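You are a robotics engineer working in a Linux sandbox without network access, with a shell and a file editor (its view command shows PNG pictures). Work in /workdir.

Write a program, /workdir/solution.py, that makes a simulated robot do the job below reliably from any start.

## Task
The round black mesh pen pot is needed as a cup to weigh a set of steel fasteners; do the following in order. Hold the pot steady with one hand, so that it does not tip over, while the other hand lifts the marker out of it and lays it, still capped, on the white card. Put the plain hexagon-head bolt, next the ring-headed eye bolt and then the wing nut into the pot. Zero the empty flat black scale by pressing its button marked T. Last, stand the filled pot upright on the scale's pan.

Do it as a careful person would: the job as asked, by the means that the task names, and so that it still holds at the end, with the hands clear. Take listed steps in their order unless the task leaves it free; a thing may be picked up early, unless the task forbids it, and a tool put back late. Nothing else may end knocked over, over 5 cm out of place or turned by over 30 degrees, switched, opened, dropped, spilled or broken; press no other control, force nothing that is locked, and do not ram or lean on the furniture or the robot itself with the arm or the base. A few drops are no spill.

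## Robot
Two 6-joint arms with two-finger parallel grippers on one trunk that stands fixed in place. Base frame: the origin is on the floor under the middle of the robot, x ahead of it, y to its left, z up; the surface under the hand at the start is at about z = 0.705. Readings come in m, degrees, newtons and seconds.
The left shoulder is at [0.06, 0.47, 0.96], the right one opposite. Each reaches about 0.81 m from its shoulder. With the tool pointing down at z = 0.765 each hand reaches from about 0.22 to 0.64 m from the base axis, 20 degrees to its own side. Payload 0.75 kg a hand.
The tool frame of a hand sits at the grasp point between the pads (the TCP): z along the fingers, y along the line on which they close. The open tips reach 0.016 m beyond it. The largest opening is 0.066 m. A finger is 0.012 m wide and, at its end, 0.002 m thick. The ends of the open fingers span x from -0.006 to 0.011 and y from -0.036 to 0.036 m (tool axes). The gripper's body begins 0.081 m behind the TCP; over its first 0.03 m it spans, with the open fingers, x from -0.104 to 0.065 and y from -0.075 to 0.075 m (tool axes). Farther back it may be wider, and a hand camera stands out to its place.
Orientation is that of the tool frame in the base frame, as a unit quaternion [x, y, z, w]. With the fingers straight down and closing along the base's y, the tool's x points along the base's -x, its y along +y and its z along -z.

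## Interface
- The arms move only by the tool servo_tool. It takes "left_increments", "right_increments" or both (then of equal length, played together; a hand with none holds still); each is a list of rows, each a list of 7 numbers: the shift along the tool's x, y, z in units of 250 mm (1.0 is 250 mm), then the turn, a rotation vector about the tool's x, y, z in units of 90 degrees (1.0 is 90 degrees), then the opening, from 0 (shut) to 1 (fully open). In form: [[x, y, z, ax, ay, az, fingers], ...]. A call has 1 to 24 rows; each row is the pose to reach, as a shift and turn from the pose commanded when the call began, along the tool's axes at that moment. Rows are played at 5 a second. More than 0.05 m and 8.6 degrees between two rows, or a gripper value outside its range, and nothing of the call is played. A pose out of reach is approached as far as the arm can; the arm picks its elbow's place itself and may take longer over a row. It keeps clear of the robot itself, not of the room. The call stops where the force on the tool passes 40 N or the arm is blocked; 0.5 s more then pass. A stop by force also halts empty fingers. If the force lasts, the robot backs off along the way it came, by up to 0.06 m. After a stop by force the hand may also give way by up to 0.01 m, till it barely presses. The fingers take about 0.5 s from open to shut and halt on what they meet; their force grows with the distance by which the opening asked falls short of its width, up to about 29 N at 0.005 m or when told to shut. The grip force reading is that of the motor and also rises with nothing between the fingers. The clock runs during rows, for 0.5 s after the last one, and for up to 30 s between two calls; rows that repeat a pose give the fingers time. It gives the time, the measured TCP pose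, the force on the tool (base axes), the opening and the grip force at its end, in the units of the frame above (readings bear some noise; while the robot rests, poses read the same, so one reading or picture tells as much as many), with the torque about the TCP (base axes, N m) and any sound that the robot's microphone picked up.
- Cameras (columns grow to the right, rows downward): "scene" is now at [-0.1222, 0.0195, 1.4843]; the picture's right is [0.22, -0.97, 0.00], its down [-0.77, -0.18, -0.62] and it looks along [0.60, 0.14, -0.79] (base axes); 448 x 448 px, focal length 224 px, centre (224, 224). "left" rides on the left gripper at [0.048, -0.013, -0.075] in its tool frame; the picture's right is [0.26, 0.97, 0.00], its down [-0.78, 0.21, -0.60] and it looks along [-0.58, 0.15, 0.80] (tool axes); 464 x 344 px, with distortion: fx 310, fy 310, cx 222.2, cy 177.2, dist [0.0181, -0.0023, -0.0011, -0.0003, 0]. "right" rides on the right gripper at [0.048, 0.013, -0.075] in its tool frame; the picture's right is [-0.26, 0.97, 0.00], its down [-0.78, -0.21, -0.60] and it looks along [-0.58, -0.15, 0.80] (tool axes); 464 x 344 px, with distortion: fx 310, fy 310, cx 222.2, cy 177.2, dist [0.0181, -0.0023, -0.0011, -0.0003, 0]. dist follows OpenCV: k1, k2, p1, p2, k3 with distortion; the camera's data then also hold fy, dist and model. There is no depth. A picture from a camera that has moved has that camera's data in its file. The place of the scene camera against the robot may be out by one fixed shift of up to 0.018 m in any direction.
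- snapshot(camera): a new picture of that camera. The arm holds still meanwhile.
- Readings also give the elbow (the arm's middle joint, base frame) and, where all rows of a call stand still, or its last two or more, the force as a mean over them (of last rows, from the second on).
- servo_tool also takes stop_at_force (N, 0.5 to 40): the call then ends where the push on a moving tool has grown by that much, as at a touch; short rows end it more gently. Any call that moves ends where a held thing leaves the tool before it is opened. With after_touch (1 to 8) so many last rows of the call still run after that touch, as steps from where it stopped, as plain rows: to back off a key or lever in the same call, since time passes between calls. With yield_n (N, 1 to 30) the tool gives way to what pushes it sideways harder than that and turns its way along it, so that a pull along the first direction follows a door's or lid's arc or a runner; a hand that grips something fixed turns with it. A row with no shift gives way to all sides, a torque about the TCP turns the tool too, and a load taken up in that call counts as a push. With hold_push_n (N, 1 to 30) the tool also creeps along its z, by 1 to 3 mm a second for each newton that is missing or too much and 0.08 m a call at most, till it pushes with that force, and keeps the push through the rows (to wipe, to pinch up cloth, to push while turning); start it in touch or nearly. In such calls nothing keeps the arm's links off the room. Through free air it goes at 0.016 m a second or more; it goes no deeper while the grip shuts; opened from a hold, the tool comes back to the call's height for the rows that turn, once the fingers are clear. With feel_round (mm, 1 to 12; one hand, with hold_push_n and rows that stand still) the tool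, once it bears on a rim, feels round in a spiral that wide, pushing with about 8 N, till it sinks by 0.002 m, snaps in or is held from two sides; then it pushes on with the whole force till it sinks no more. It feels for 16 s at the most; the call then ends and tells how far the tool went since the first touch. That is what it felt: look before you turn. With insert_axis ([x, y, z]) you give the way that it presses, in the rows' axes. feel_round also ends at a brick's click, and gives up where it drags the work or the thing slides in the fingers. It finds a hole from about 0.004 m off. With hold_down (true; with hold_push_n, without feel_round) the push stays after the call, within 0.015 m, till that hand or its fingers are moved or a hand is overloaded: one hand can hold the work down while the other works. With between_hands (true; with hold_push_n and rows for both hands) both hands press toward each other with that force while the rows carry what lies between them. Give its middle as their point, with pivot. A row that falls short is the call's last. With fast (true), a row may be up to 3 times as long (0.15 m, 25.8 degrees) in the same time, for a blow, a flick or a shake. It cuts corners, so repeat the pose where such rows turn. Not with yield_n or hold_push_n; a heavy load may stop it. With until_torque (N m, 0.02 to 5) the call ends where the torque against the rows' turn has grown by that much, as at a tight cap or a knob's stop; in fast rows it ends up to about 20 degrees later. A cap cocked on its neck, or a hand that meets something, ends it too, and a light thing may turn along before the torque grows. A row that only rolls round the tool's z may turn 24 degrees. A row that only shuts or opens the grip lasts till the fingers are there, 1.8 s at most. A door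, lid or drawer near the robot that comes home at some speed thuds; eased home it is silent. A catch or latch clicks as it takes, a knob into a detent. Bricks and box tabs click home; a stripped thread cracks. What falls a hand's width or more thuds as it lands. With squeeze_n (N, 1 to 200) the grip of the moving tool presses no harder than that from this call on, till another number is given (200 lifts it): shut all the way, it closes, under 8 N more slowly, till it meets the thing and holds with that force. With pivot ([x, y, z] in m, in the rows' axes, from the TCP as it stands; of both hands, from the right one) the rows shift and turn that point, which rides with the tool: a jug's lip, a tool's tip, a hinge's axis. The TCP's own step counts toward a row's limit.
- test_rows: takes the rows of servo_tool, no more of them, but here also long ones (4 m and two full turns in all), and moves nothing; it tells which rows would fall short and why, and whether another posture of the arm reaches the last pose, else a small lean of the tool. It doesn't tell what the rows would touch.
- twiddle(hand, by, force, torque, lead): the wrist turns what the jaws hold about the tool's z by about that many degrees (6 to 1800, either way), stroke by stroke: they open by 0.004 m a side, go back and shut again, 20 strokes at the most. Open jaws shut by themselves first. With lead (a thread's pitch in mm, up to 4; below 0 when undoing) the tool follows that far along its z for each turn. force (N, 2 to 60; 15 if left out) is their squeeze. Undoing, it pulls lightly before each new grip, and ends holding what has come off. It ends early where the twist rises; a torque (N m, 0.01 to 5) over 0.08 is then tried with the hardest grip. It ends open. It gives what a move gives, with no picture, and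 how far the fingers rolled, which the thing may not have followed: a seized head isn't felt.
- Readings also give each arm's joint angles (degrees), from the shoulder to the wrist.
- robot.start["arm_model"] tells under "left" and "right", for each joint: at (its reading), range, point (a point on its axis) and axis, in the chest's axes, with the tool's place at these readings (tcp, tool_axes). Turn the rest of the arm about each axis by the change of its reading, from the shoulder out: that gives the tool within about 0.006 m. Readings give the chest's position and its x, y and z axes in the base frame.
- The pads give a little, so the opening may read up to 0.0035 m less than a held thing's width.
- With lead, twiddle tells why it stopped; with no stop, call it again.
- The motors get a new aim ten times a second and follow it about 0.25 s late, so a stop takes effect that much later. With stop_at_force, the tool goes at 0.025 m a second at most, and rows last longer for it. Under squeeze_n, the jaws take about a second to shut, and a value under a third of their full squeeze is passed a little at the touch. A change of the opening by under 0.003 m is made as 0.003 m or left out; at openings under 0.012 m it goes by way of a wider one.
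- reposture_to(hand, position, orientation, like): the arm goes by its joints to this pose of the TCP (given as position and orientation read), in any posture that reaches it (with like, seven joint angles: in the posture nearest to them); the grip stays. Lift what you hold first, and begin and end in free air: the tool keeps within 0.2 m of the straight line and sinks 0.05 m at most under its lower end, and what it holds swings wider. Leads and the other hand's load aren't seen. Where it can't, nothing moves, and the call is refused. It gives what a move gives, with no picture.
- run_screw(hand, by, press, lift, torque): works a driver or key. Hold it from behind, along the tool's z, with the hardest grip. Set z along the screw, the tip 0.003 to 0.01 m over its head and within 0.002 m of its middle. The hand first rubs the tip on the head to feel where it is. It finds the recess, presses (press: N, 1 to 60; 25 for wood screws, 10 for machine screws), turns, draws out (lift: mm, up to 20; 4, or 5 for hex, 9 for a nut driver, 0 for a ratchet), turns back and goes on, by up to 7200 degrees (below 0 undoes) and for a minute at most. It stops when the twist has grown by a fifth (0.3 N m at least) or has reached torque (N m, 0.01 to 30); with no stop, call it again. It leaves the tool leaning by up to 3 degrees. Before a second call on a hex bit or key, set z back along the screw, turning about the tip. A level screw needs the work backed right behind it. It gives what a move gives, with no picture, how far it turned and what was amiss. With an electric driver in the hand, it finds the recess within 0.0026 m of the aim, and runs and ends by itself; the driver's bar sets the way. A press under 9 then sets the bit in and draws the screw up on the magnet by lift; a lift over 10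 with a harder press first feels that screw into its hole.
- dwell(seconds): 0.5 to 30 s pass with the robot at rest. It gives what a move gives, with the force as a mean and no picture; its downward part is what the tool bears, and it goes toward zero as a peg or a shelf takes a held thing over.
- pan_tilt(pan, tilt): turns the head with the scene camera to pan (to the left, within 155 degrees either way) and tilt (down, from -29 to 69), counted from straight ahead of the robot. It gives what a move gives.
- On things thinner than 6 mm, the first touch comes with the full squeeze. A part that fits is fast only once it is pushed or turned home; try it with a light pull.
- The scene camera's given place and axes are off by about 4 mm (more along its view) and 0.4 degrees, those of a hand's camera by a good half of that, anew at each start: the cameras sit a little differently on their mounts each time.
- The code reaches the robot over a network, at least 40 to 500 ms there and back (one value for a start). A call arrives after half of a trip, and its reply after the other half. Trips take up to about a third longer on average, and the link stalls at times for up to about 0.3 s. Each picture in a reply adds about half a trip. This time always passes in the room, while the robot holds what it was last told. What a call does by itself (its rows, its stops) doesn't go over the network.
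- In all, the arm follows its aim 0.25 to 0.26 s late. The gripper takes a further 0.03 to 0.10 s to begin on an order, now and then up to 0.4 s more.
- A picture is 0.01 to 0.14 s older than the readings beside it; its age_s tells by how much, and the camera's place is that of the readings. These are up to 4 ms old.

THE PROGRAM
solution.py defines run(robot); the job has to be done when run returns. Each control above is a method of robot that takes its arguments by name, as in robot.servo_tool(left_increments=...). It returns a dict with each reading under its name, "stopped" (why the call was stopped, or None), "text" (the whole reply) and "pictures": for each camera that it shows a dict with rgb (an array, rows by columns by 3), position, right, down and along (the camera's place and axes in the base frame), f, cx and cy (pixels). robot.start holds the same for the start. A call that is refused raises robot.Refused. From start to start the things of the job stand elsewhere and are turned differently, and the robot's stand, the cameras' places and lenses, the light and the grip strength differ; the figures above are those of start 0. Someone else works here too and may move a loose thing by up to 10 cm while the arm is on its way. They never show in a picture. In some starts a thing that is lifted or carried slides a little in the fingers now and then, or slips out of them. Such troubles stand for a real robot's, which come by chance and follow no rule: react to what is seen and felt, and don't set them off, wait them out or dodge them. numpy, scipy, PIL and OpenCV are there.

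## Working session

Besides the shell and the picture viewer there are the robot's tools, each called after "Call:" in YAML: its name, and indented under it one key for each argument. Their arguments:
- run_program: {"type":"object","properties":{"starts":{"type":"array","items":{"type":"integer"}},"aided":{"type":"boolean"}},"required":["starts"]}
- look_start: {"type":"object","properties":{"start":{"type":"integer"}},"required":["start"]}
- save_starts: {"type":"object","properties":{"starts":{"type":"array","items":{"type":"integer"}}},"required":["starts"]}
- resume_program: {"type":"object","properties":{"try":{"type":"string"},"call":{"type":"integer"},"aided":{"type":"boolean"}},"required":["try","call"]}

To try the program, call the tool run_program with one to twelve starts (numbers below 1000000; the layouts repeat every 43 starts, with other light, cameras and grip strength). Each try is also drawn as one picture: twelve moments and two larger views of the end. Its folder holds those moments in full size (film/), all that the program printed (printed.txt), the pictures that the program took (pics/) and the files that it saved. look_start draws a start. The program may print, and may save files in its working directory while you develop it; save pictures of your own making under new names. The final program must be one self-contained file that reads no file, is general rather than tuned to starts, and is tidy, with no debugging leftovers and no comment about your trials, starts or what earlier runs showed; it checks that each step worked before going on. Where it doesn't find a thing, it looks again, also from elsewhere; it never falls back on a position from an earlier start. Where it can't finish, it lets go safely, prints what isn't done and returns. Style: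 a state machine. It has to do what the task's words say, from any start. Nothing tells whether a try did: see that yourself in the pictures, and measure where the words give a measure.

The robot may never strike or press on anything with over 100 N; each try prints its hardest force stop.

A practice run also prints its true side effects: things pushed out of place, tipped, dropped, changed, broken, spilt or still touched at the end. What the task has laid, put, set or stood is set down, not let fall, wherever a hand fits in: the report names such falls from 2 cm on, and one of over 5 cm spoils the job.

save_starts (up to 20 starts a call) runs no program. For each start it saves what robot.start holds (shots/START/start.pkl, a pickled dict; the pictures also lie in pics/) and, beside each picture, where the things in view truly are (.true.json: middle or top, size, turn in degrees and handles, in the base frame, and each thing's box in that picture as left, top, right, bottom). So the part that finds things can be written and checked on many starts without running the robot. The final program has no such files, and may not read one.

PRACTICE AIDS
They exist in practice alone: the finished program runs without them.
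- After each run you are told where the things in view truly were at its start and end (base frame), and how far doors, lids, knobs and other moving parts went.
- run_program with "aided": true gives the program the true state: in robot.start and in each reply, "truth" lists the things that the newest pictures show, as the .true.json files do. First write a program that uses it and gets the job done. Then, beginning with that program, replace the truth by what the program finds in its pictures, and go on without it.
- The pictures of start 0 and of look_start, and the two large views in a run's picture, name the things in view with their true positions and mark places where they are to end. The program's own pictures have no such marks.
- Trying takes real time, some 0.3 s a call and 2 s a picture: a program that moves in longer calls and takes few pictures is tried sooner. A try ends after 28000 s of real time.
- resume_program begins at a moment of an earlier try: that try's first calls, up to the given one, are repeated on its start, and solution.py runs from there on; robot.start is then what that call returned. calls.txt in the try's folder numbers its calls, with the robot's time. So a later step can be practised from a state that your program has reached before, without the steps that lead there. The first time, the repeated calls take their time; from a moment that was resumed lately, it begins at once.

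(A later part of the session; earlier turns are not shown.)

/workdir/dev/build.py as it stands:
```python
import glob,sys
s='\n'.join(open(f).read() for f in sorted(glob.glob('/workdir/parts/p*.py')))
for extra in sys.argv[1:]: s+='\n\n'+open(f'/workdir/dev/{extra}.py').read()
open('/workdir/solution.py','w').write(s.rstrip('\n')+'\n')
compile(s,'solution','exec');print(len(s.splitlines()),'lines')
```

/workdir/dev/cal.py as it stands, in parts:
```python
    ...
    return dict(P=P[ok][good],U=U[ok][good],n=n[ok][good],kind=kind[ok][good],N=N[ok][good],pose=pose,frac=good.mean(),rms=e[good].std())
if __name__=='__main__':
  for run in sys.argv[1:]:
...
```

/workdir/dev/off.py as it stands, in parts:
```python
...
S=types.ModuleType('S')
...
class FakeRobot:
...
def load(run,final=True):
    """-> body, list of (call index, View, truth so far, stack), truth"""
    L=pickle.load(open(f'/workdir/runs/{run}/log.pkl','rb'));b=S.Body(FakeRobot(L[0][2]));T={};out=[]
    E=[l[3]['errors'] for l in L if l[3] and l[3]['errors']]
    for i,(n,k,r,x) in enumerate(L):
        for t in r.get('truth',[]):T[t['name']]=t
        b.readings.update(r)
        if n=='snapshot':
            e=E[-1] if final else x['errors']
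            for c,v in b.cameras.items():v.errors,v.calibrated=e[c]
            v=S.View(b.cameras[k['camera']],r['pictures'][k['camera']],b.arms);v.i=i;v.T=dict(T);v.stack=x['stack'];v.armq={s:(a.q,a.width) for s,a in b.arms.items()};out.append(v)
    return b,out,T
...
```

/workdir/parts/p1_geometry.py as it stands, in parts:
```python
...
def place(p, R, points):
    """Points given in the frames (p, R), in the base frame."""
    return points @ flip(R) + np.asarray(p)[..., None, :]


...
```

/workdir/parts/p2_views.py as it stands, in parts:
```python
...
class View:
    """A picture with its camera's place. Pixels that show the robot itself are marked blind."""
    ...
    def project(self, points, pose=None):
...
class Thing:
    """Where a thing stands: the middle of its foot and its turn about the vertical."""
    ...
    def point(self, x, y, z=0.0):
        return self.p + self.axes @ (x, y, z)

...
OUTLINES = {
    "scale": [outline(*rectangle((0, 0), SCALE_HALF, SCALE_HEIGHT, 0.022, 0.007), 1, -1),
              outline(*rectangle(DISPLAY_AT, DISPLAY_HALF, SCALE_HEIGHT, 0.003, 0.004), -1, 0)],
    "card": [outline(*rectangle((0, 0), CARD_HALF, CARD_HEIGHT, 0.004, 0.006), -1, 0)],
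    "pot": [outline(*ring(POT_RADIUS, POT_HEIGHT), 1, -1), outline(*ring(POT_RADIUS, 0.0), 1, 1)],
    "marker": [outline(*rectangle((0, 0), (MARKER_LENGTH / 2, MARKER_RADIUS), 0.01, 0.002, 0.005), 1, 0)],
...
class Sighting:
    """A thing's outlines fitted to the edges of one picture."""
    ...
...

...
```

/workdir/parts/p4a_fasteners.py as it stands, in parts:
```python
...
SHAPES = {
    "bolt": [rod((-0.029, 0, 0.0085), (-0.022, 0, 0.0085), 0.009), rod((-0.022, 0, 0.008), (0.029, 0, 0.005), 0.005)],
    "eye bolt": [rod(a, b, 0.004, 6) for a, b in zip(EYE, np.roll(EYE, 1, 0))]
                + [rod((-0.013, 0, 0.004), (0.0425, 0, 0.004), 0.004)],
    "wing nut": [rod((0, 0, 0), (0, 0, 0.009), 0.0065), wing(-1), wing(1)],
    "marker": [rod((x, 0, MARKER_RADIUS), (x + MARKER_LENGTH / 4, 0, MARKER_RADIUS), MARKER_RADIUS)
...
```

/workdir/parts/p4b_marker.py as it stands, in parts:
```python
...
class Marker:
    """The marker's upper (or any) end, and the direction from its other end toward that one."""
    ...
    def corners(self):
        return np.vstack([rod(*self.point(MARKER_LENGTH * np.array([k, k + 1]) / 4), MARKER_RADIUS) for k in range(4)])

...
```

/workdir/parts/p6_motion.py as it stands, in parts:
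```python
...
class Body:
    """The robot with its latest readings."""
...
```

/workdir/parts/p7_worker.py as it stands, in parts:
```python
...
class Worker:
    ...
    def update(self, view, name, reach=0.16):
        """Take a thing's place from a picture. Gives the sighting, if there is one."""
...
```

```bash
            insertion = plan_insertion(self.space(self.arms[grip.side], thing.name, "pot"), self.things["pot"],
                                       held_points(thing, grip.p, grip.R), GRIPS[thing.name].thickness + RELEASE)
            return Fetch(grip.cost + insertion.cost, grip)

        return cheapest(fetch, self.grips(thing))

    def plan_carry_to(self, goal):
        return cheapest(lambda arm: plan_carry(self.space(arm, "pot"), self.things["pot"], goal), self.arms.values())

    def plan_making_room(self, thing):
        """The move of the pot after which a fastener is fetched best; its cost is that of both."""
        pot = self.things["pot"]

        def move(goal):
            carry = self.plan_carry_to(goal)
            self.things["pot"] = Thing("pot", carry.foot, 0.0)
            try:
                return carry._replace(cost=3.0 + 0.3 * carry.cost + self.plan_fetch(thing).cost)
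            finally:
                self.things["pot"] = pot

        return cheapest(move, self.bench.places_for_pot())

    def find_fastener(self):
        name = self.steps[0]
        if self.holding(name):
            return State.INSERT_FASTENER
        pot = self.known("pot")
        self.search(name, *((self.lost_at[name], 0.12) if name in self.lost_at else (pot.p, 0.25)))
        return State.PICK_FASTENER

    def pick_fastener(self):
        thing = self.things[self.steps[0]]
        plans = []
        for planner in (self.plan_fetch, self.plan_making_room)[:1 if self.pot_moves[thing.name] > 1 else 2]:
            try:
                plans += [planner(thing)] if not plans or plans[0].cost > AWKWARD else []
            except Setback:
                continue
        if not plans:
            raise Setback(f"neither hand can bring the {thing.name} to the pot")
        plan = min(plans, key=lambda plan: plan.cost)
        if isinstance(plan, Carry):
            self.carry = plan
            return State.MOVE_POT
        self.lost_at[thing.name] = thing.p
        self.pick(plan.grip, thing)
        return State.INSERT_FASTENER

    def move_pot(self):
        self.carry_pot(self.carry)
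        self.pot_moves[self.steps[0]] += 1
        return State.FIND_FASTENER

    def insert_fastener(self):
        if not (arm := self.holding(self.steps[0])):
            return State.FIND_FASTENER
        pot = self.known("pot", [arm])
        plan = plan_insertion(self.space(arm, "pot"), pot, arm.load, arm.width + RELEASE)
        hover = pot.p[2] + POT_HEIGHT + 0.02 - place(plan.p, plan.R, arm.points())[:, 2].min()
        self.approach(plan, hover, above=(hover + 0.025) * UP)
        arm.check_hold()
        p = plan.p + self.confirm(arm, "pot")
        arm.slide(p + (hover - 0.012) * UP, plan.R, within=0.002)
        arm.slide(p, plan.R, speed=0.008)
        self.confirm(arm, "pot")
        arm.check_hold()
        arm.release(RELEASE)
        arm.rise()
        return State.CHECK_FASTENER

    def check_fastener(self):
        name = self.steps[0]
        self.locate("pot")
        if name in self.things:
            raise Setback(f"the {name} lies beside the pot")
        self.bench.potted.append(self.steps.pop(0))
        return State.FIND_FASTENER if self.steps[0] in FASTENERS else State.ZERO_SCALE

    # The scale

    def zero_scale(self):
        scale = self.locate("scale").thing
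        plan = cheapest(lambda arm: plan_press(self.space(arm, "scale"), scale), self.arms.values())
        arm = self.approach(plan, 0.04, 0.0)
        p = plan.p + self.confirm(arm, "scale")
        self.body.sounds.clear()
        arm.lower(p, plan.R)
        for _ in range(6):
            if not self.body.heard("click"):
                arm.push_down(0.0015)
        arm.rise()
        if not self.body.heard("click"):
            raise Setback("the button did not click")
        self.steps.pop(0)
        return State.WEIGH_POT

    def weigh_pot(self):
        self.locate("pot")
        pan = self.known("scale").point(*PAN_AT, SCALE_HEIGHT)
        self.carry_pot(self.plan_carry_to(pan), "scale")
        return State.CHECK_POT

    def check_pot(self):
        self.look_at(self.things["scale"].p, "scale")
        self.steps.pop(0)
        return State.DONE


def run(robot):
    Job(robot).run()
EOF
python3 - <<'EOF'
def sub(f,*pairs):
    s=open(f).read()
    for a,b in pairs:
        assert a in s,(f,a)
        s=s.replace(a,b)
    open(f,'w').write(s)
sub('/workdir/parts/p5b_plans.py',
("HOVER = 0.035\n","HOVER = 0.035\nRELEASE = 0.008   # by how much the fingers open in the pot\n"),
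("PINCH_OPENING = 0.028\n","PINCH_OPENING = 0.028\nPOT_LIFT = 0.045\n"),
('''def laying_poses(''','''def held_marker(marker, p, R):
    """Where the marker's corners are in the tool frame, once the fingers have shut on its cap and lined it up."""
    axis = unit(marker.axis @ R * (1, 0, 1))
    return Marker((marker.point(MARKER_HOLD) - p) @ R * (1, 0, 1) + MARKER_HOLD * axis, axis, marker.score).corners()


def laying_poses('''))
sub('/workdir/parts/p2_views.py',('''    @property
    def shows_display''','''    def agrees(self, expected):
        """Whether the little that is in sight fits the expected place."""
        return (self.in_sight >= 12 and sum(self.counts) >= 0.65 * self.in_sight
                and self.thing.shift_from(expected) < 0.008)

    @property
    def shows_display'''))
sub('/workdir/parts/p6_motion.py',('''    def other(self, arm):''','''    def heard(self, sound):
        return any(sound in line for line in self.sounds)

    def other(self, arm):'''))
sub('/workdir/parts/p7_worker.py',('Gives it and the fasteners in it."""','"""'),('arms that can. """','arms that can."""'))
EOF
cat > dev/harness.py <<'EOF'
import pickle, sys, traceback, time
np.set_printoptions(precision=3,suppress=True,linewidth=200)
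LOG=[];JOB=[]
class Tap:
    def __init__(s,r):s.r=r;s.start=r.start;s.Refused=r.Refused;s.truth={};LOG.append(('start',{},r.start,None));s.note(r.start)
    def note(s,r):
        for t in r.get('truth',[]):s.truth[t['name']]=t
    def __getattr__(s,n):
        f=getattr(s.r,n)
        def g(**k):
            r=f(**k);s.note(r);fr=sys._getframe(1);st=[]
            while fr:st.append(fr.f_code.co_name);fr=fr.f_back
            j=JOB[0];b=j.body;m=j.bench.marker
            LOG.append((n,k,r,dict(stack=st[1:st.index('run')],errors={c:(v.errors.copy(),v.calibrated) for c,v in b.cameras.items()},
                things={n:(t.p.copy(),t.yaw,t.score) for n,t in j.things.items()},marker=m and (m.top,m.axis,m.score),step=j.steps[:1],
                arms={n:(a.held,a.load.copy()) for n,a in b.arms.items()})))
            return r
        return g
def run(robot):
    t0=time.process_time();tap=Tap(robot);j=Job(tap);JOB.append(j)
    try:j.run()
    except Exception:print(traceback.format_exc()[-1200:])
    pickle.dump(LOG,open('log.pkl','wb'))
    print('calls',len(LOG),'pics',sum(l[0]=='snapshot' for l in LOG),'cpu',round(time.process_time()-t0),'moves',sum(j.pot_moves.values()))
EOF
python3 dev/build.py harness; python3 -m pyflakes solution.py 2>&1 | head
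```

```text
2127 lines
python3.13: No module named pyflakes
```

Call:
run_program:
  starts: [0]
  aided: true

```text
start 0: the program ran to its end; ended at 435 s after 223 calls; force stops 0; side effects: none; picture: runs/010_start0/film.png
truly, at the start (base frame, m): pen pot middle [0.45, 0.05, 0.754], turned -90.0 degrees; marker middle [0.439, 0.05, 0.768], turned -180.0 degrees; test card middle [0.244, 0.064, 0.706], turned -74.0 degrees; bolt middle [0.324, -0.207, 0.714], turned 158.0 degrees; eye bolt middle [0.39, -0.109, 0.709], turned 131.0 degrees; wing nut middle [0.51, 0.132, 0.715], turned -87.0 degrees; parts scale tare button middle [0.334, 0.225, 0.724], slid to -0.0 (shut 0.0, open 0.002); parts scale pan top [0.438, 0.28, 0.723], turned -90.0 degrees; marker cap middle [0.419, 0.05, 0.816], turned -180.0 degrees; parts scale middle [0.42, 0.28, 0.714], turned -90.0 degrees; scanner power key middle [0.498, -0.211, 0.775], slid to -0.0 (shut 0.0, open 0.002); scanner scan key middle [0.538, -0.211, 0.775], slid to -0.0 (shut 0.0, open 0.002)
truly, at the end (base frame, m): pen pot middle [0.436, 0.279, 0.772], turned -92.0 degrees; marker middle [0.238, 0.074, 0.716], turned 18.0 degrees; test card middle [0.249, 0.067, 0.706], turned -73.0 degrees; bolt middle [0.44, 0.283, 0.736], turned 77.0 degrees; eye bolt middle [0.439, 0.277, 0.758], turned -33.0 degrees; wing nut middle [0.41, 0.282, 0.734], turned -101.0 degrees; parts scale tare button middle [0.334, 0.225, 0.724], slid to -0.0 (shut 0.0, open 0.002); parts scale pan top [0.438, 0.28, 0.723], turned -90.0 degrees; parts scale middle [0.42, 0.28, 0.714], turned -90.0 degrees; scanner power key middle [0.498, -0.211, 0.775], slid to -0.0 (shut 0.0, open 0.002); scanner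 scan key middle [0.538, -0.211, 0.775], slid to -0.0 (shut 0.0, open 0.002); lens shutter middle [0.607, -0.376, 0.742], slid to 0.0 (shut 0.0, open 0.034)
truly, parts that move: parts scale tare button slides from 0 (shut) to 2 (open) mm: -0 at the start, -0 to 2.1 on the way, -0 at the end; scanner power key slides from 0 (shut) to 2 (open) mm: -0 at the start, -0 to -0 on the way, -0 at the end; scanner scan key slides from 0 (shut) to 2 (open) mm: -0 at the start, -0 to -0 on the way, -0 at the end; laptop space key slides from 0 (shut) to 2 (open) mm: -0 at the start, -0 to -0 on the way, -0 at the end; laptop enter key slides from 0 (shut) to 2 (open) mm: -0 at the start, -0 to -0 on the way, -0 at the end; laptop lid turns from 0 (shut) to 110 (open) degrees: 110.2 at the start, 110.2 to 110.2 on the way, 110.2 at the end; laptop power key slides from 0 (shut) to 2 (open) mm: -0 at the start, -0 to -0 on the way, -0 at the end; battery latch turns from 0 (shut) to 90 (open) degrees: 0 at the start, 0 to 0 on the way, 0 at the end
The job is done.
calls 224 pics 51 cpu 39 moves 0
```

View /workdir/runs/010_start0/film.png

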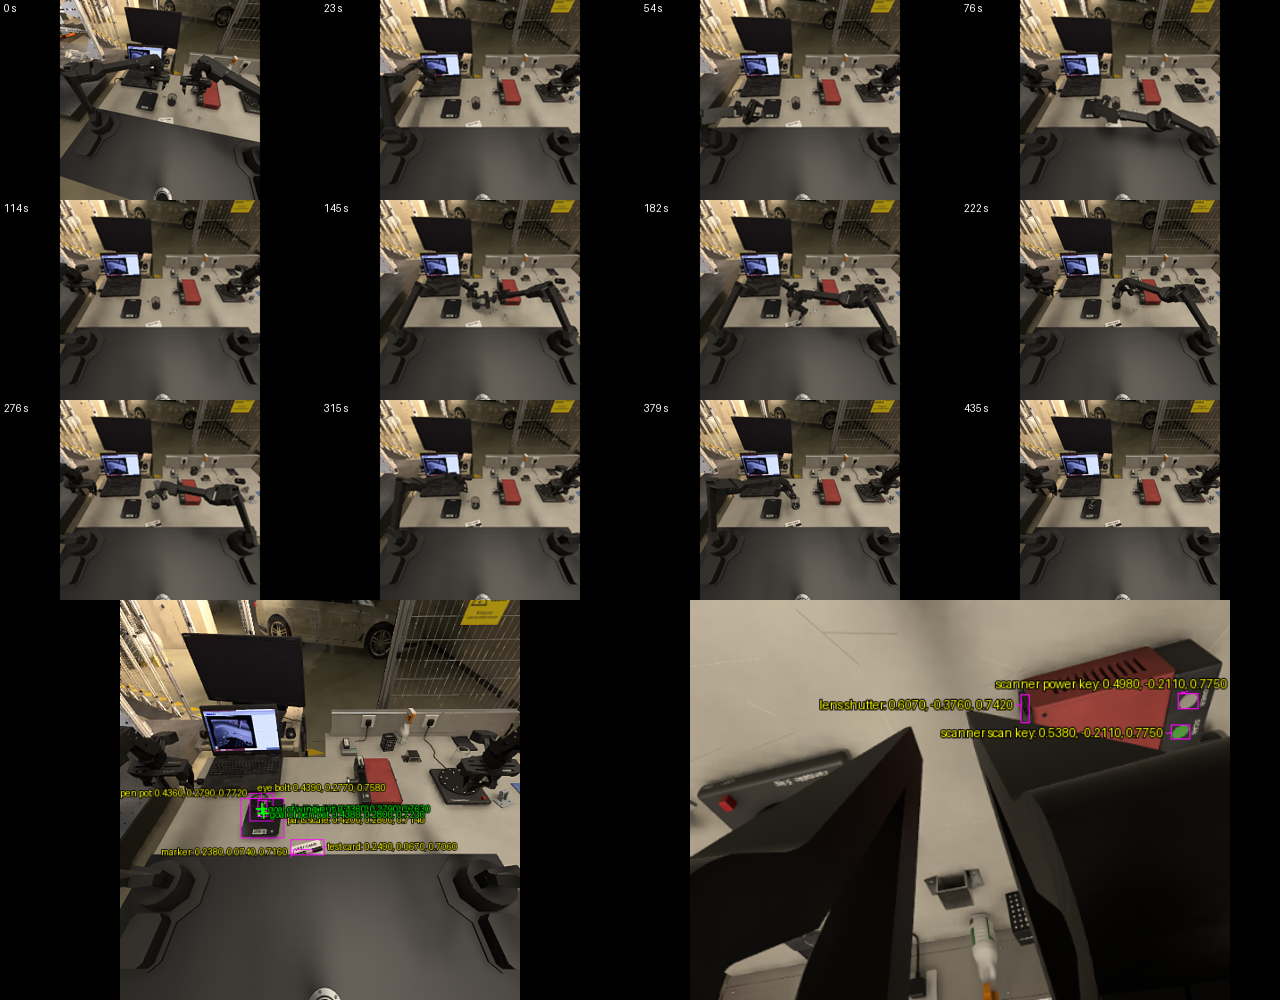

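```bash
cd /workdir
cat > dev/lg.py <<'EOF'
"""summary of a run's log: python3 lg.py run [from to]"""
import pickle,sys,itertools,numpy as np
L=pickle.load(open(f'/workdir/runs/{sys.argv[1]}/log.pkl','rb'))
np.set_printoptions(precision=4,suppress=True,linewidth=200)
if len(sys.argv)<3:
    for k,g in itertools.groupby(list(enumerate(L))[1:],lambda x:x[1][3]['stack'][-1]):
        g=list(g);print(k,g[0][0],'-',g[-1][0],'t',round(g[-1][1][2]['clock']),'pics',[i for i,l in g if l[0]=='snapshot'],[(i,l[2]['stopped'][:50]) for i,l in g if l[2].get('stopped')] or '',[(i,x) for i,l in g for x in l[2]['text'].splitlines() if x.startswith('heard')] or '')
else:
    for i in range(int(sys.argv[2]),int(sys.argv[3])+1):
        n,k,r,x=L[i];s='left' if 'left_increments' in k else 'right'
        if n=='servo_tool':print(i,'/'.join(x['stack'][2:5]),s[0],len(k[s+'_increments']),np.array(r[s+'_position']),'F',r[s+'_ft_force'],'w',r[s+'_width'],r['stopped'] or '')
        else:print(i,n,k,'/'.join(x['stack'][2:4]))
EOF
python3 dev/lg.py 010_start0; ls runs/010_start0 runs/010_start0/pics | head -20
```

```text
runs/010_start0:
calls.txt
film
film.png
log.pkl
pics
printed.txt
solution.py

runs/010_start0/pics:
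000_left.json
000_left.png
000_right.json
000_right.png
000_scene.json
000_scene.png
005_scene.json
005_scene.png
007_left.json
007_left.pngTraceback (most recent call last):
  File "/workdir/dev/lg.py", line 7, in <module>
    g=list(g);print(k,g[0][0],'-',g[-1][0],'t',round(g[-1][1][2]['clock']),'pics',[i for i,l in g if l[0]=='snapshot'],[(i,l[2]['stopped'][:50]) for i,l in g if l[2].get('stopped')] or '',[(i,x) for i,l in g for x in l[2]['text'].splitlines() if x.startswith('heard')] or '')
                                                     ~~~~~~~~~~~^^^^^^^^^
KeyError: 'clock'
```

```bash
cd /workdir; sed -i "s/,'t',round(g\[-1\]\[1\]\[2\]\['clock'\])//" dev/lg.py; python3 dev/lg.py 010_start0; python3 dev/lg.py 010_start0 36 88; cat dev/sheet.py | head -20
```

```text
survey 1 - 38 pics [4, 6, 8, 10, 12, 15, 18, 21, 24, 27, 29, 31, 34, 36, 38]  
hold_pot 39 - 50 pics [43]  
take_marker 51 - 62 pics [52, 54, 57]  
lay_marker 63 - 76 pics [66]  
check_marker 77 - 78 pics [78]  
let_go_of_pot 79 - 81 pics []  
find_fastener 82 - 84 pics [84]  
pick_fastener 85 - 95 pics [87]  
insert_fastener 96 - 105 pics [98, 99, 102]  
check_fastener 106 - 108 pics [108]  
find_fastener 109 - 113 pics [111, 113]  
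pick_fastener 114 - 125 pics [116]  
insert_fastener 126 - 137 pics [130, 131, 134]  
check_fastener 138 - 141 pics [141]  
find_fastener 142 - 143 pics [143]  
pick_fastener 144 - 154 pics [147]  
insert_fastener 155 - 167 pics [157, 164, 165]  
check_fastener 168 - 169 pics [169]  
zero_scale 170 - 184 pics [171, 175]  [(180, 'heard: click')]
weigh_pot 185 - 220 pics [186, 187, 189, 190, 192, 198, 208, 209]  
check_pot 221 - 222 pics [222]  
leave 223 - 223 pics []  
36 snapshot {'camera': 'right'} survey
37 route/go/survey_with r 13 [0.4242 0.085  0.9425] F [-22.7, -21.2, -0.3] w 0.0659 
38 snapshot {'camera': 'right'} survey
39 route/park/go r 20 [ 0.2974 -0.435   1.0474] F [11.8, 3.5, 5.8] w 0.0659 
40 route/go/approach l 18 [0.4924 0.0447 0.8942] F [-14.2, 9.3, 2.0] w 0.0281 
41 approach/pinch/hold_pot l 5 [0.493  0.0392 0.8604] F [3.6, -0.5, 5.4] w 0.0281 
42 approach/pinch/hold_pot l 3 [0.4904 0.0409 0.856 ] F [12.9, -8.4, -1.6] w 0.0281 
43 snapshot {'camera': 'left'} pinch/hold_pot
44 pinch/hold_pot l 5 [0.4899 0.0411 0.8363] F [3.7, -2.2, 5.4] w 0.0281 
45 pinch/hold_pot l 4 [0.4913 0.0432 0.8343] F [10.7, -7.9, -1.7] w 0.0281 
46 pinch/hold_pot l 3 [0.4915 0.0433 0.8344] F [2.9, -2.8, -3.6] w 0.0281 
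47 pinch/hold_pot l 3 [0.4915 0.0445 0.8346] F [-6.6, 3.4, -4.8] w 0.0281 
48 pinch/hold_pot l 8 [0.4917 0.0428 0.8081] F [-10.0, 6.3, 5.2] w 0.0281 
49 grip/pinch/hold_pot l 4 [0.4924 0.0423 0.8079] F [-13.2, 8.5, 5.3] w 0.0051 
50 grip/pinch/hold_pot l 4 [0.4925 0.0423 0.8079] F [-2.4, 2.2, 3.5] w 0.0051 
51 route/go/look_at r 17 [ 0.4276 -0.0049  0.8659] F [-10.4, -11.0, 5.5] w 0.0659 
52 snapshot {'camera': 'right'} study_marker/take_marker
53 route/go/look_at r 8 [ 0.4447 -0.0113  0.8678] F [3.6, 5.0, 4.6] w 0.0659 
54 snapshot {'camera': 'right'} study_marker/take_marker
55 route/go/take_marker r 8 [ 0.4244 -0.0141  0.8525] F [12.7, 9.5, -10.2] w 0.0421 
56 take_marker r 3 [ 0.4222 -0.0143  0.861 ] F [13.5, 9.5, -10.2] w 0.0421 
57 snapshot {'camera': 'right'} 
58 take_marker r 10 [0.4276 0.0274 0.822 ] F [-11.0, -13.6, 6.7] w 0.0421 
59 take_marker r 3 [0.4292 0.0295 0.8237] F [-12.4, -13.0, 6.4] w 0.0421 
60 grip/take_marker r 4 [0.4298 0.0302 0.8244] F [-6.9, -7.1, 5.8] w 0.0203 
61 grip/take_marker r 4 [0.4301 0.0305 0.8247] F [-7.2, -7.8, 6.5] w 0.0199 
62 take_marker r 17 [0.3918 0.0308 0.9429] F [11.1, 9.6, -7.0] w 0.0195 
63 route/go/approach r 24 [0.2646 0.019  0.8641] F [-10.8, -15.0, 2.3] w 0.0195 
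64 route/go/approach r 5 [0.263  0.0147 0.8179] F [-10.1, -16.2, 2.0] w 0.0195 
65 approach/lay_marker r 5 [0.2619 0.0141 0.7808] F [-2.3, -6.9, 3.7] w 0.0195 
66 snapshot {'camera': 'right'} lay_marker
67 lower/set_down/lay_marker r 6 [0.2609 0.0143 0.7436] F [-5.3, -10.5, 5.0] w 0.0195 
68 lower/set_down/lay_marker r 3 [0.2611 0.0139 0.741 ] F [-8.5, -12.9, 6.4] w 0.0195 
69 lower/set_down/lay_marker r 3 [0.2615 0.0147 0.7378] F [-8.9, -14.5, 6.7] w 0.0195 
70 lower/set_down/lay_marker r 3 [0.263  0.0151 0.735 ] F [-8.1, -13.6, 7.4] w 0.0195 
71 lower/set_down/lay_marker r 3 [0.2629 0.0155 0.7337] F [-5.9, -9.7, 7.0] w 0.0195 
72 lower/set_down/lay_marker r 3 [0.2634 0.0163 0.7326] F [-9.2, -14.0, 8.3] w 0.0195 
73 lower/set_down/lay_marker r 3 [0.2634 0.0164 0.7325] F [-6.6, -11.4, 9.0] w 0.0195 
74 set_down/lay_marker r 2 [0.2635 0.0166 0.7325] F [-10.7, -16.1, 9.9] w 0.0195 
75 release/set_down/lay_marker r 4 [0.262  0.018  0.7336] F [-9.3, -12.6, 10.4] w 0.0331 
76 rise/set_down/lay_marker r 9 [0.2642 0.0149 0.8054] F [7.1, 9.9, -8.4] w 0.0335 
77 route/go/look_at r 21 [0.2494 0.0469 0.8509] F [-12.1, -22.7, 0.4] w 0.0659 
78 snapshot {'camera': 'right'} check_marker
79 route/park/let_go_of_pot r 19 [ 0.2962 -0.4355  1.0495] F [10.5, 3.5, 4.2] w 0.0659 
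80 release/put_back/let_go_of_pot l 4 [0.4925 0.0424 0.8076] F [-17.5, 10.1, 3.5] w 0.0207 
81 rise/put_back/let_go_of_pot l 9 [0.491  0.0436 0.8757] F [-0.8, 0.2, -8.7] w 0.0207 
82 route/park/go l 18 [0.295  0.4336 1.0477] F [10.6, -1.5, 4.2] w 0.0207 
83 route/go/look_at r 14 [ 0.3208 -0.2138  0.8248] F [2.1, -0.4, 6.3] w 0.0659 
84 snapshot {'camera': 'right'} search/find_fastener
85 route/go/approach r 12 [ 0.3107 -0.205   0.8107] F [-4.6, -9.6, 3.5] w 0.0281 
86 approach/pick/pick_fastener r 6 [ 0.3101 -0.2079  0.7597] F [-5.6, -8.2, 5.6] w 0.0281 
87 snapshot {'camera': 'right'} pick_fastener
88 lower/pick/pick_fastener r 5 [ 0.3149 -0.2071  0.7324] F [-6.5, -8.9, 7.0] w 0.0281 
import cv2,sys,numpy as np,os,glob
out=sys.argv[1]; n=int(sys.argv[2]); g=float(sys.argv[3]); k=float(sys.argv[4]); fs=sys.argv[5:]
ims=[]
for f in fs:
    im=cv2.imread(f)
    im=((im/255.)**g*255).astype('uint8')
    if im.shape[:2]!=(344,464):
        s=min(344/im.shape[0],464/im.shape[1]); im=cv2.resize(im,None,fx=s,fy=s,interpolation=cv2.INTER_AREA)
        c=np.zeros((344,464,3),'uint8'); c[:im.shape[0],:im.shape[1]]=im; im=c
    if k!=1: im=cv2.resize(im,None,fx=k,fy=k,interpolation=cv2.INTER_CUBIC if k>1 else cv2.INTER_AREA)
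    cv2.putText(im,os.path.basename(f)[:-4],(5,14),0,0.5,(0,255,255),1)
    ims.append(im)
while len(ims)%n: ims.append(ims[0]*0)
cv2.imwrite(out,np.vstack([np.hstack(ims[i:i+n]) for i in range(0,len(ims),n)]))
```

```bash
cd /workdir; cat > dev/pics.py <<'EOF'
"""contact sheet of logged pictures with the program's belief drawn in: pics.py run ncols scale i i i ..."""
from off import *
def views(run):
    L=pickle.load(open(f'/workdir/runs/{run}/log.pkl','rb'));b=S.Body(FakeRobot(L[0][2]));T={};out={}
    for i,(n,k,r,x) in enumerate(L):
        for t in r.get('truth',[]):T[t['name']]=t
        b.readings.update(r)
        if n=='snapshot':
            for c,v in b.cameras.items():v.errors,v.calibrated=L[-1][3]['errors'][c]
            for s,a in b.arms.items():a.held,a.load=x['arms'][s]
            v=S.View(b.cameras[k['camera']],r['pictures'][k['camera']],b.arms);v.i=i;v.T=dict(T);v.x=x;v.stack=x['stack']
            v.things={n:S.Thing(n,t[0],t[1],t[2],t[0][2]) for n,t in x['things'].items()};v.marker=x['marker'] and S.Marker(*x['marker'])
            v.arms={s:(a.pose,a.width,a.held,a.load) for s,a in b.arms.items()};out[i]=v
    return out
def paint(v,gamma=.7,marks=True):
    im=((v.rgb/255.)**gamma*255).astype(np.uint8)[...,::-1].copy()
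    def dots(P,col):
        p,R=v.pose()
        for u in v.project(P[(P-p)@R[:,2]>.01]):
            if np.abs(u).max()<999:cv2.circle(im,tuple(np.round(u*4).astype(int)),3,col,-1,cv2.LINE_AA,2)
    if marks:
        for n,t in v.things.items():
            dots(S.place(t.p,t.axes,np.vstack(S.SHAPES[n] if n in S.SHAPES else [o['points'] for o in S.OUTLINES[n]])),(0,0,255))
        if v.marker:dots(v.marker.corners(),(0,255,0))
        for pose,w,h,load in v.arms.values():
            if len(load):dots(S.place(*pose,load),(255,128,0))
    if im.shape[0]!=344:im=im[50:394];im=np.pad(im,((0,0),(8,8),(0,0)))
    cv2.putText(im,'%d %s %s'%(v.i,v.camera.name[0],v.stack[-1]),(5,16),0,.55,(0,255,255),1,cv2.LINE_AA)
    return im
def sheet(ims,n,k,f='/workdir/dev/s.png'):
    ims=[cv2.resize(i,None,fx=k,fy=k,interpolation=cv2.INTER_AREA if k<1 else cv2.INTER_CUBIC) for i in ims]
    while len(ims)%n:ims.append(ims[0]*0)
    cv2.imwrite(f,np.vstack([np.hstack(ims[i:i+n]) for i in range(0,len(ims),n)]))
if __name__=='__main__':
    V=views(sys.argv[1]);sheet([paint(V[int(i)]) for i in sys.argv[4:]],int(sys.argv[2]),float(sys.argv[3]))
EOF
cd dev; python3 pics.py 010_start0 4 0.8 43 52 54 57 66 78 84 87 98 102 108 116 130 134 141 147
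```

```text
(no output)
```

View /workdir/dev/s.png

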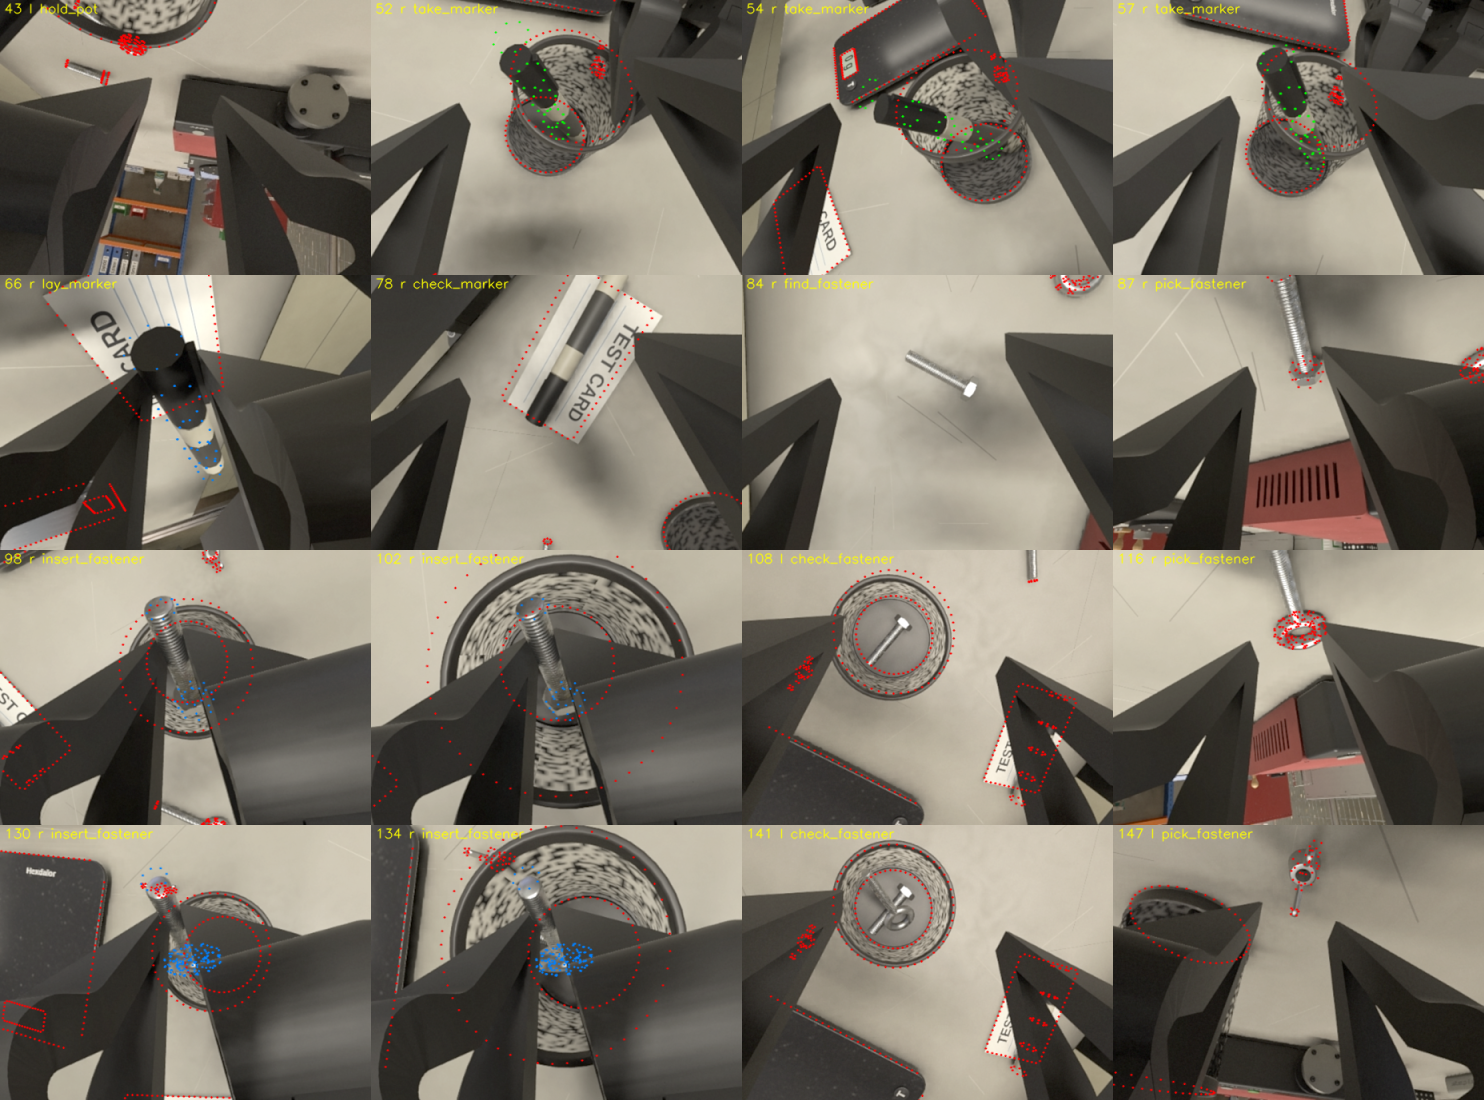

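```bash
cd /workdir/dev; python3 pics.py 010_start0 4 0.8 157 164 169 171 175 186 187 190 192 198 208 209 222; python3 lg.py 010_start0 170 223 | cut -c1-150
```

```text
170 route/go/look_at l 14 [0.4378 0.2809 0.927 ] F [15.7, -8.2, -2.6] w 0.0659 
171 snapshot {'camera': 'left'} locate/zero_scale
172 route/go/approach l 7 [0.3355 0.2275 0.8197] F [9.6, -6.5, -5.5] w 0.0 
173 approach/zero_scale l 6 [0.3371 0.2262 0.7844] F [2.6, -0.9, 4.9] w 0.0 
174 approach/zero_scale l 3 [0.3358 0.2263 0.7824] F [3.0, -0.9, 5.9] w 0.0 
175 snapshot {'camera': 'left'} zero_scale
176 lower/zero_scale l 6 [0.3326 0.2292 0.7488] F [-2.3, 3.1, 5.8] w 0.0 
177 lower/zero_scale l 4 [0.3342 0.2283 0.7489] F [-0.8, 0.8, -9.1] w 0.0 
178 lower/zero_scale l 4 [0.3358 0.2269 0.7476] F [-5.9, 4.9, 4.2] w 0.0 
179 lower/zero_scale l 3 [0.3344 0.228  0.744 ] F [-8.5, 5.7, 3.9] w 0.0 
180 lower/zero_scale l 3 [0.3349 0.2281 0.7413] F [-10.2, 6.4, 6.9] w 0.0 
181 lower/zero_scale l 3 [0.3358 0.2279 0.7403] F [-4.1, 1.9, 17.3] w 0.0 
182 lower/zero_scale l 3 [0.336  0.2279 0.7401] F [-5.4, 3.4, 27.3] w 0.0 
183 zero_scale l 2 [0.336  0.2279 0.7401] F [-5.2, 1.5, 21.0] w 0.0 
184 rise/zero_scale l 9 [0.3378 0.2273 0.8206] F [-1.5, -0.1, -9.7] w 0.0 
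185 route/go/look_at l 23 [0.4378 0.0686 0.8846] F [-12.2, 11.3, 1.2] w 0.0659 
186 snapshot {'camera': 'left'} locate/weigh_pot
187 snapshot {'camera': 'scene'} weigh_pot
188 route/go/look_at l 8 [0.4093 0.0737 0.8872] F [1.4, -1.2, 3.7] w 0.0659 
189 snapshot {'camera': 'left'} locate/weigh_pot
190 snapshot {'camera': 'scene'} weigh_pot
191 route/go/look_at l 17 [0.2787 0.0163 0.888 ] F [-3.8, 10.5, -4.1] w 0.0659 
192 snapshot {'camera': 'left'} locate/weigh_pot
193 route/go/approach l 11 [0.4638 0.0918 0.8844] F [-14.3, 12.0, -0.6] w 0.0281 
194 approach/pinch/carry_pot l 5 [0.4675 0.0932 0.851 ] F [2.5, -2.9, 5.9] w 0.0281 
195 approach/pinch/carry_pot l 3 [0.4667 0.0942 0.8437] F [-13.7, 10.9, 0.4] w 0.0281 
196 approach/pinch/carry_pot l 4 [0.4663 0.095  0.8427] F [18.1, -15.9, -0.6] w 0.0281 
197 approach/pinch/carry_pot l 3 [0.465  0.0941 0.8429] F [22.0, -18.1, -2.4] w 0.0281 
198 snapshot {'camera': 'left'} pinch/carry_pot
199 pinch/carry_pot/weigh_pot l 5 [0.4665 0.0924 0.829 ] F [1.7, -1.9, 5.8] w 0.0281 
200 pinch/carry_pot/weigh_pot l 3 [0.4653 0.092  0.828 ] F [1.9, -1.2, 3.9] w 0.0281 
201 pinch/carry_pot/weigh_pot l 6 [0.4642 0.0934 0.7966] F [3.5, -3.7, 5.0] w 0.0281 
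202 grip/pinch/carry_pot l 4 [0.4638 0.0935 0.7949] F [-4.5, 3.4, 4.5] w 0.0027 
203 grip/pinch/carry_pot l 4 [0.4638 0.0935 0.7949] F [-4.2, 4.2, 4.1] w 0.0027 
204 carry_pot/weigh_pot l 10 [0.4596 0.0972 0.8222] F [0.2, -0.6, -10.2] w 0.0027 
205 carry_pot/weigh_pot l 4 [0.4628 0.0942 0.8372] F [7.8, -5.7, -9.2] w 0.0027 
206 carry_pot/weigh_pot l 21 [0.4518 0.3121 0.8685] F [15.4, -6.0, -5.5] w 0.0027 
207 carry_pot/weigh_pot l 4 [0.45   0.3156 0.862 ] F [0.3, -1.3, 2.1] w 0.0027 
208 snapshot {'camera': 'left'} carry_pot/weigh_pot
209 snapshot {'camera': 'scene'} carry_pot/weigh_pot
210 lower/set_down/carry_pot l 6 [0.4508 0.3158 0.8291] F [1.6, 0.0, 4.0] w 0.0027 
211 lower/set_down/carry_pot l 3 [0.4489 0.3165 0.8259] F [3.3, -0.4, 3.1] w 0.0027 
212 lower/set_down/carry_pot l 3 [0.4474 0.316  0.8218] F [-6.4, 2.6, 1.2] w 0.0027 
213 lower/set_down/carry_pot l 3 [0.4474 0.316  0.8185] F [-9.7, 4.0, 1.6] w 0.0027 
214 lower/set_down/carry_pot l 3 [0.4521 0.3144 0.8163] F [0.5, -1.0, 2.6] w 0.0027 
215 lower/set_down/carry_pot l 3 [0.451  0.3156 0.8137] F [-1.1, 0.7, 0.9] w 0.0027 
216 lower/set_down/carry_pot l 3 [0.4499 0.3164 0.8126] F [-1.3, -0.2, 7.5] w 0.0027 
217 lower/set_down/carry_pot l 3 [0.4503 0.3163 0.8124] F [4.0, -1.5, 12.2] w 0.0027 
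218 set_down/carry_pot/weigh_pot l 2 [0.4503 0.3164 0.8124] F [0.5, -1.6, 6.5] w 0.0027 
219 release/set_down/carry_pot l 4 [0.4501 0.3164 0.8113] F [0.8, -1.3, 4.3] w 0.0187 
220 rise/set_down/carry_pot l 9 [0.4454 0.3183 0.8882] F [-1.1, -0.4, -9.9] w 0.0187 
221 route/go/look_at l 12 [0.4157 0.2953 0.9318] F [8.0, -2.8, -5.0] w 0.0655 
222 snapshot {'camera': 'left'} check_pot
223 route/park/carefully l 11 [0.2941 0.4366 1.0471] F [10.1, -3.3, 5.0] w 0.0655 
```

View /workdir/dev/s.png

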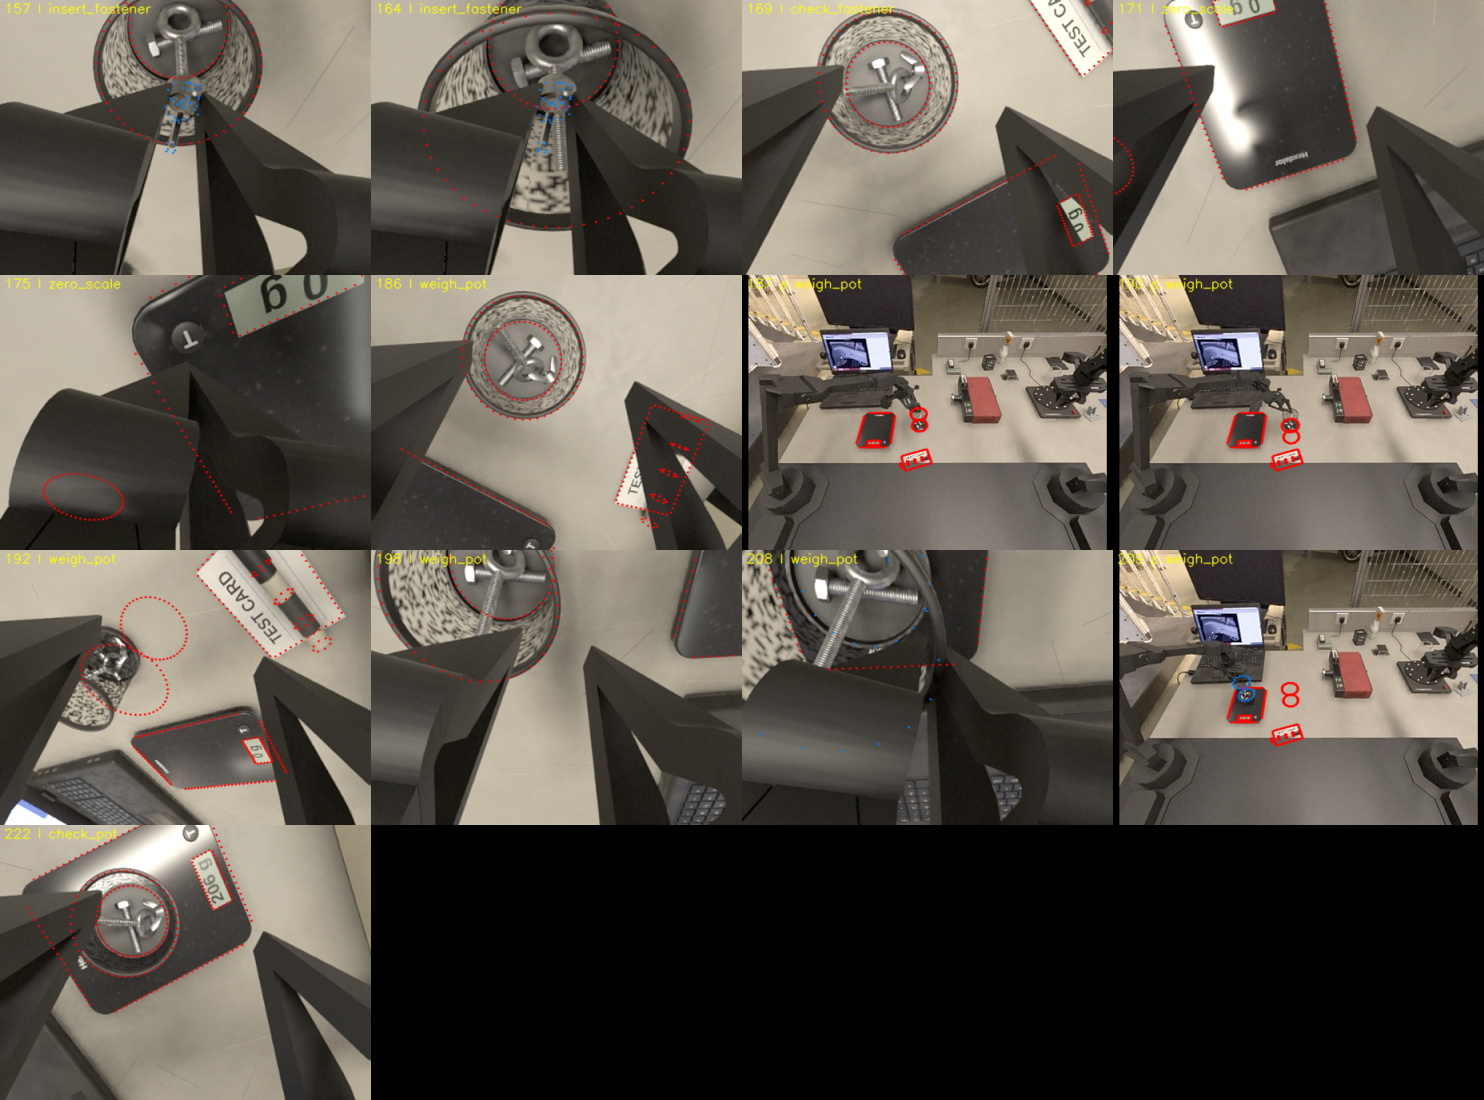

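```bash
cd /workdir/dev; cat > t12.py <<'EOF'
from pics import *
V=views(sys.argv[1]);name=sys.argv[2]
for i,v in V.items():
    if v.stack[-1]=='survey' or name not in v.things:continue
    t=v.things[name];s=S.Sighting(v,t)
    if s.in_sight<8:continue
    print(i,v.camera.name[0],v.stack[2][:10].ljust(10),v.stack[-1][:10].ljust(10),'sight',s.in_sight,s.counts,np.round(s.shares,2),'firm %.1f'%s.firmness,'conv',int(s.convincing),'agr',int(s.agrees(t)),(s.thing.p-t.p)[:2]*1e3)
EOF
python3 t12.py 010_start0 pot
```

```text
43 l pinch      hold_pot   sight 19 [18, 0] [0.95 0.  ] firm 7.1 conv 1 agr 1 [1.202 1.311]
52 r study_mark take_marke sight 32 [10, 16] [0.62 1.  ] firm 7.4 conv 0 agr 1 [ 1.377 -4.137]
54 r study_mark take_marke sight 34 [6, 16] [0.35 0.94] firm 5.8 conv 0 agr 0 [ 1.85  -5.589]Traceback (most recent call last):
  File "/workdir/dev/t12.py", line 7, in <module>
    print(i,v.camera.name[0],v.stack[2][:10].ljust(10),v.stack[-1][:10].ljust(10),'sight',s.in_sight,s.counts,np.round(s.shares,2),'firm %.1f'%s.firmness,'conv',int(s.convincing),'agr',int(s.agrees(t)),(s.thing.p-t.p)[:2]*1e3)
                             ~~~~~~~^^^
IndexError: list index out of range
```

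```bash
cd /workdir/dev; sed -i 's/v.stack\[2\]\[:10\]/v.stack[min(2,len(v.stack)-1)][:10]/' t12.py; python3 t12.py 010_start0 pot; python3 - <<'EOF'
from pics import *
V=views('010_start0');ims=[]
for i in(186,189,108,102):
    v=V[i];s=S.Sighting(v,V[186].things['pot']);im=paint(v,marks=False)
    c=v.project(V[186].things['pot'].point(0,0,.098)).astype(int);k=3
    im=cv2.resize(im,None,fx=k,fy=k,interpolation=cv2.INTER_CUBIC)
    for u in s.pixels:cv2.circle(im,tuple(((u+.5)*k).astype(int)),2,(0,0,255),-1)
    im=np.pad(im,((400,400),(400,400),(0,0)));c=c*k+400;ims.append(im[c[1]-330:c[1]+330,c[0]-330:c[0]+330])
sheet(ims[:2],2,1)
EOF
```

```text
43 l pinch      hold_pot   sight 19 [18, 0] [0.95 0.  ] firm 7.1 conv 1 agr 1 [1.202 1.311]
52 r study_mark take_marke sight 32 [10, 16] [0.62 1.  ] firm 7.4 conv 0 agr 1 [ 1.377 -4.137]
54 r study_mark take_marke sight 34 [6, 16] [0.35 0.94] firm 5.8 conv 0 agr 0 [ 1.85  -5.589]
57 r take_marke take_marke sight 32 [4, 17] [0.29 0.94] firm 6.0 conv 0 agr 1 [ 0.963 -5.631]
78 r check_mark check_mark sight 13 [0, 13] [0. 1.] firm 2.7 conv 0 agr 1 [ 1.795 -4.634]
98 r insert_fas insert_fas sight 8 [8, 0] [1. 0.] firm 1.3 conv 0 agr 0 [ 2.565 -4.556]
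99 s insert_fas insert_fas sight 27 [5, 22] [0.83 1.  ] firm 11.8 conv 1 agr 1 [ 2.211 -2.736]
102 r insert_fas insert_fas sight 21 [21, 0] [1. 0.] firm 8.1 conv 1 agr 1 [ 2.194 -5.433]
108 l locate     check_fast sight 41 [28, 0] [0.68 0.  ] firm 10.6 conv 0 agr 1 [1.304 5.929]
130 r insert_fas insert_fas sight 9 [9, 0] [1. 0.] firm 1.0 conv 0 agr 0 [ 1.62  -4.119]
131 s insert_fas insert_fas sight 22 [1, 21] [0.17 1.  ] firm 10.0 conv 0 agr 1 [ 1.215 -1.598]
134 r insert_fas insert_fas sight 20 [14, 0] [0.7 0. ] firm 4.1 conv 0 agr 1 [ 1.097 -2.425]
141 l locate     check_fast sight 42 [32, 0] [0.76 0.  ] firm 9.6 conv 1 agr 1 [0.04  0.079]
143 l search     find_faste sight 17 [2, 10] [0.33 0.67] firm 3.5 conv 0 agr 1 [-0.002  0.381]
147 l pick_faste pick_faste sight 14 [2, 10] [0.33 0.91] firm 2.9 conv 0 agr 1 [ 1.474 -0.047]
157 l insert_fas insert_fas sight 18 [18, 0] [1. 0.] firm 2.9 conv 0 agr 1 [-1.123 -0.062]
164 l insert_fas insert_fas sight 11 [11, 0] [1. 0.] firm 3.3 conv 0 agr 0 [-1.115 -0.099]
165 s insert_fas insert_fas sight 22 [0, 22] [0. 1.] firm 10.0 conv 0 agr 1 [ 1.463 -1.213]
169 l locate     check_fast sight 41 [34, 0] [0.83 0.  ] firm 11.0 conv 1 agr 1 [0.185 0.216]
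186 l locate     weigh_pot  sight 42 [28, 0] [0.67 0.  ] firm 9.0 conv 0 agr 1 [ 0.939 -0.424]
187 s weigh_pot  weigh_pot  sight 26 [4, 22] [0.67 1.  ] firm 11.8 conv 0 agr 1 [ 0.228 -2.418]
189 l locate     weigh_pot  sight 41 [1, 3] [0.03 0.27] firm 1.3 conv 0 agr 0 [-0.667  0.423]
190 s weigh_pot  weigh_pot  sight 47 [21, 0] [0.84 0.  ] firm 9.0 conv 1 agr 0 [ 0.247 -0.129]
192 l locate     weigh_pot  sight 46 [4, 0] [0.15 0.  ] firm 0.8 conv 0 agr 0 [ 0.402 19.231]
198 l pinch      weigh_pot  sight 15 [15, 0] [1. 0.] firm 2.4 conv 0 agr 1 [-1.888  1.037]
209 s carry_pot  weigh_pot  sight 46 [0, 0] [0. 0.] firm 0.0 conv 0 agr 0 [0. 0.]
222 l check_pot  check_pot  sight 37 [32, 0] [0.86 0.  ] firm 11.7 conv 1 agr 1 [-0.886 -2.054]
```

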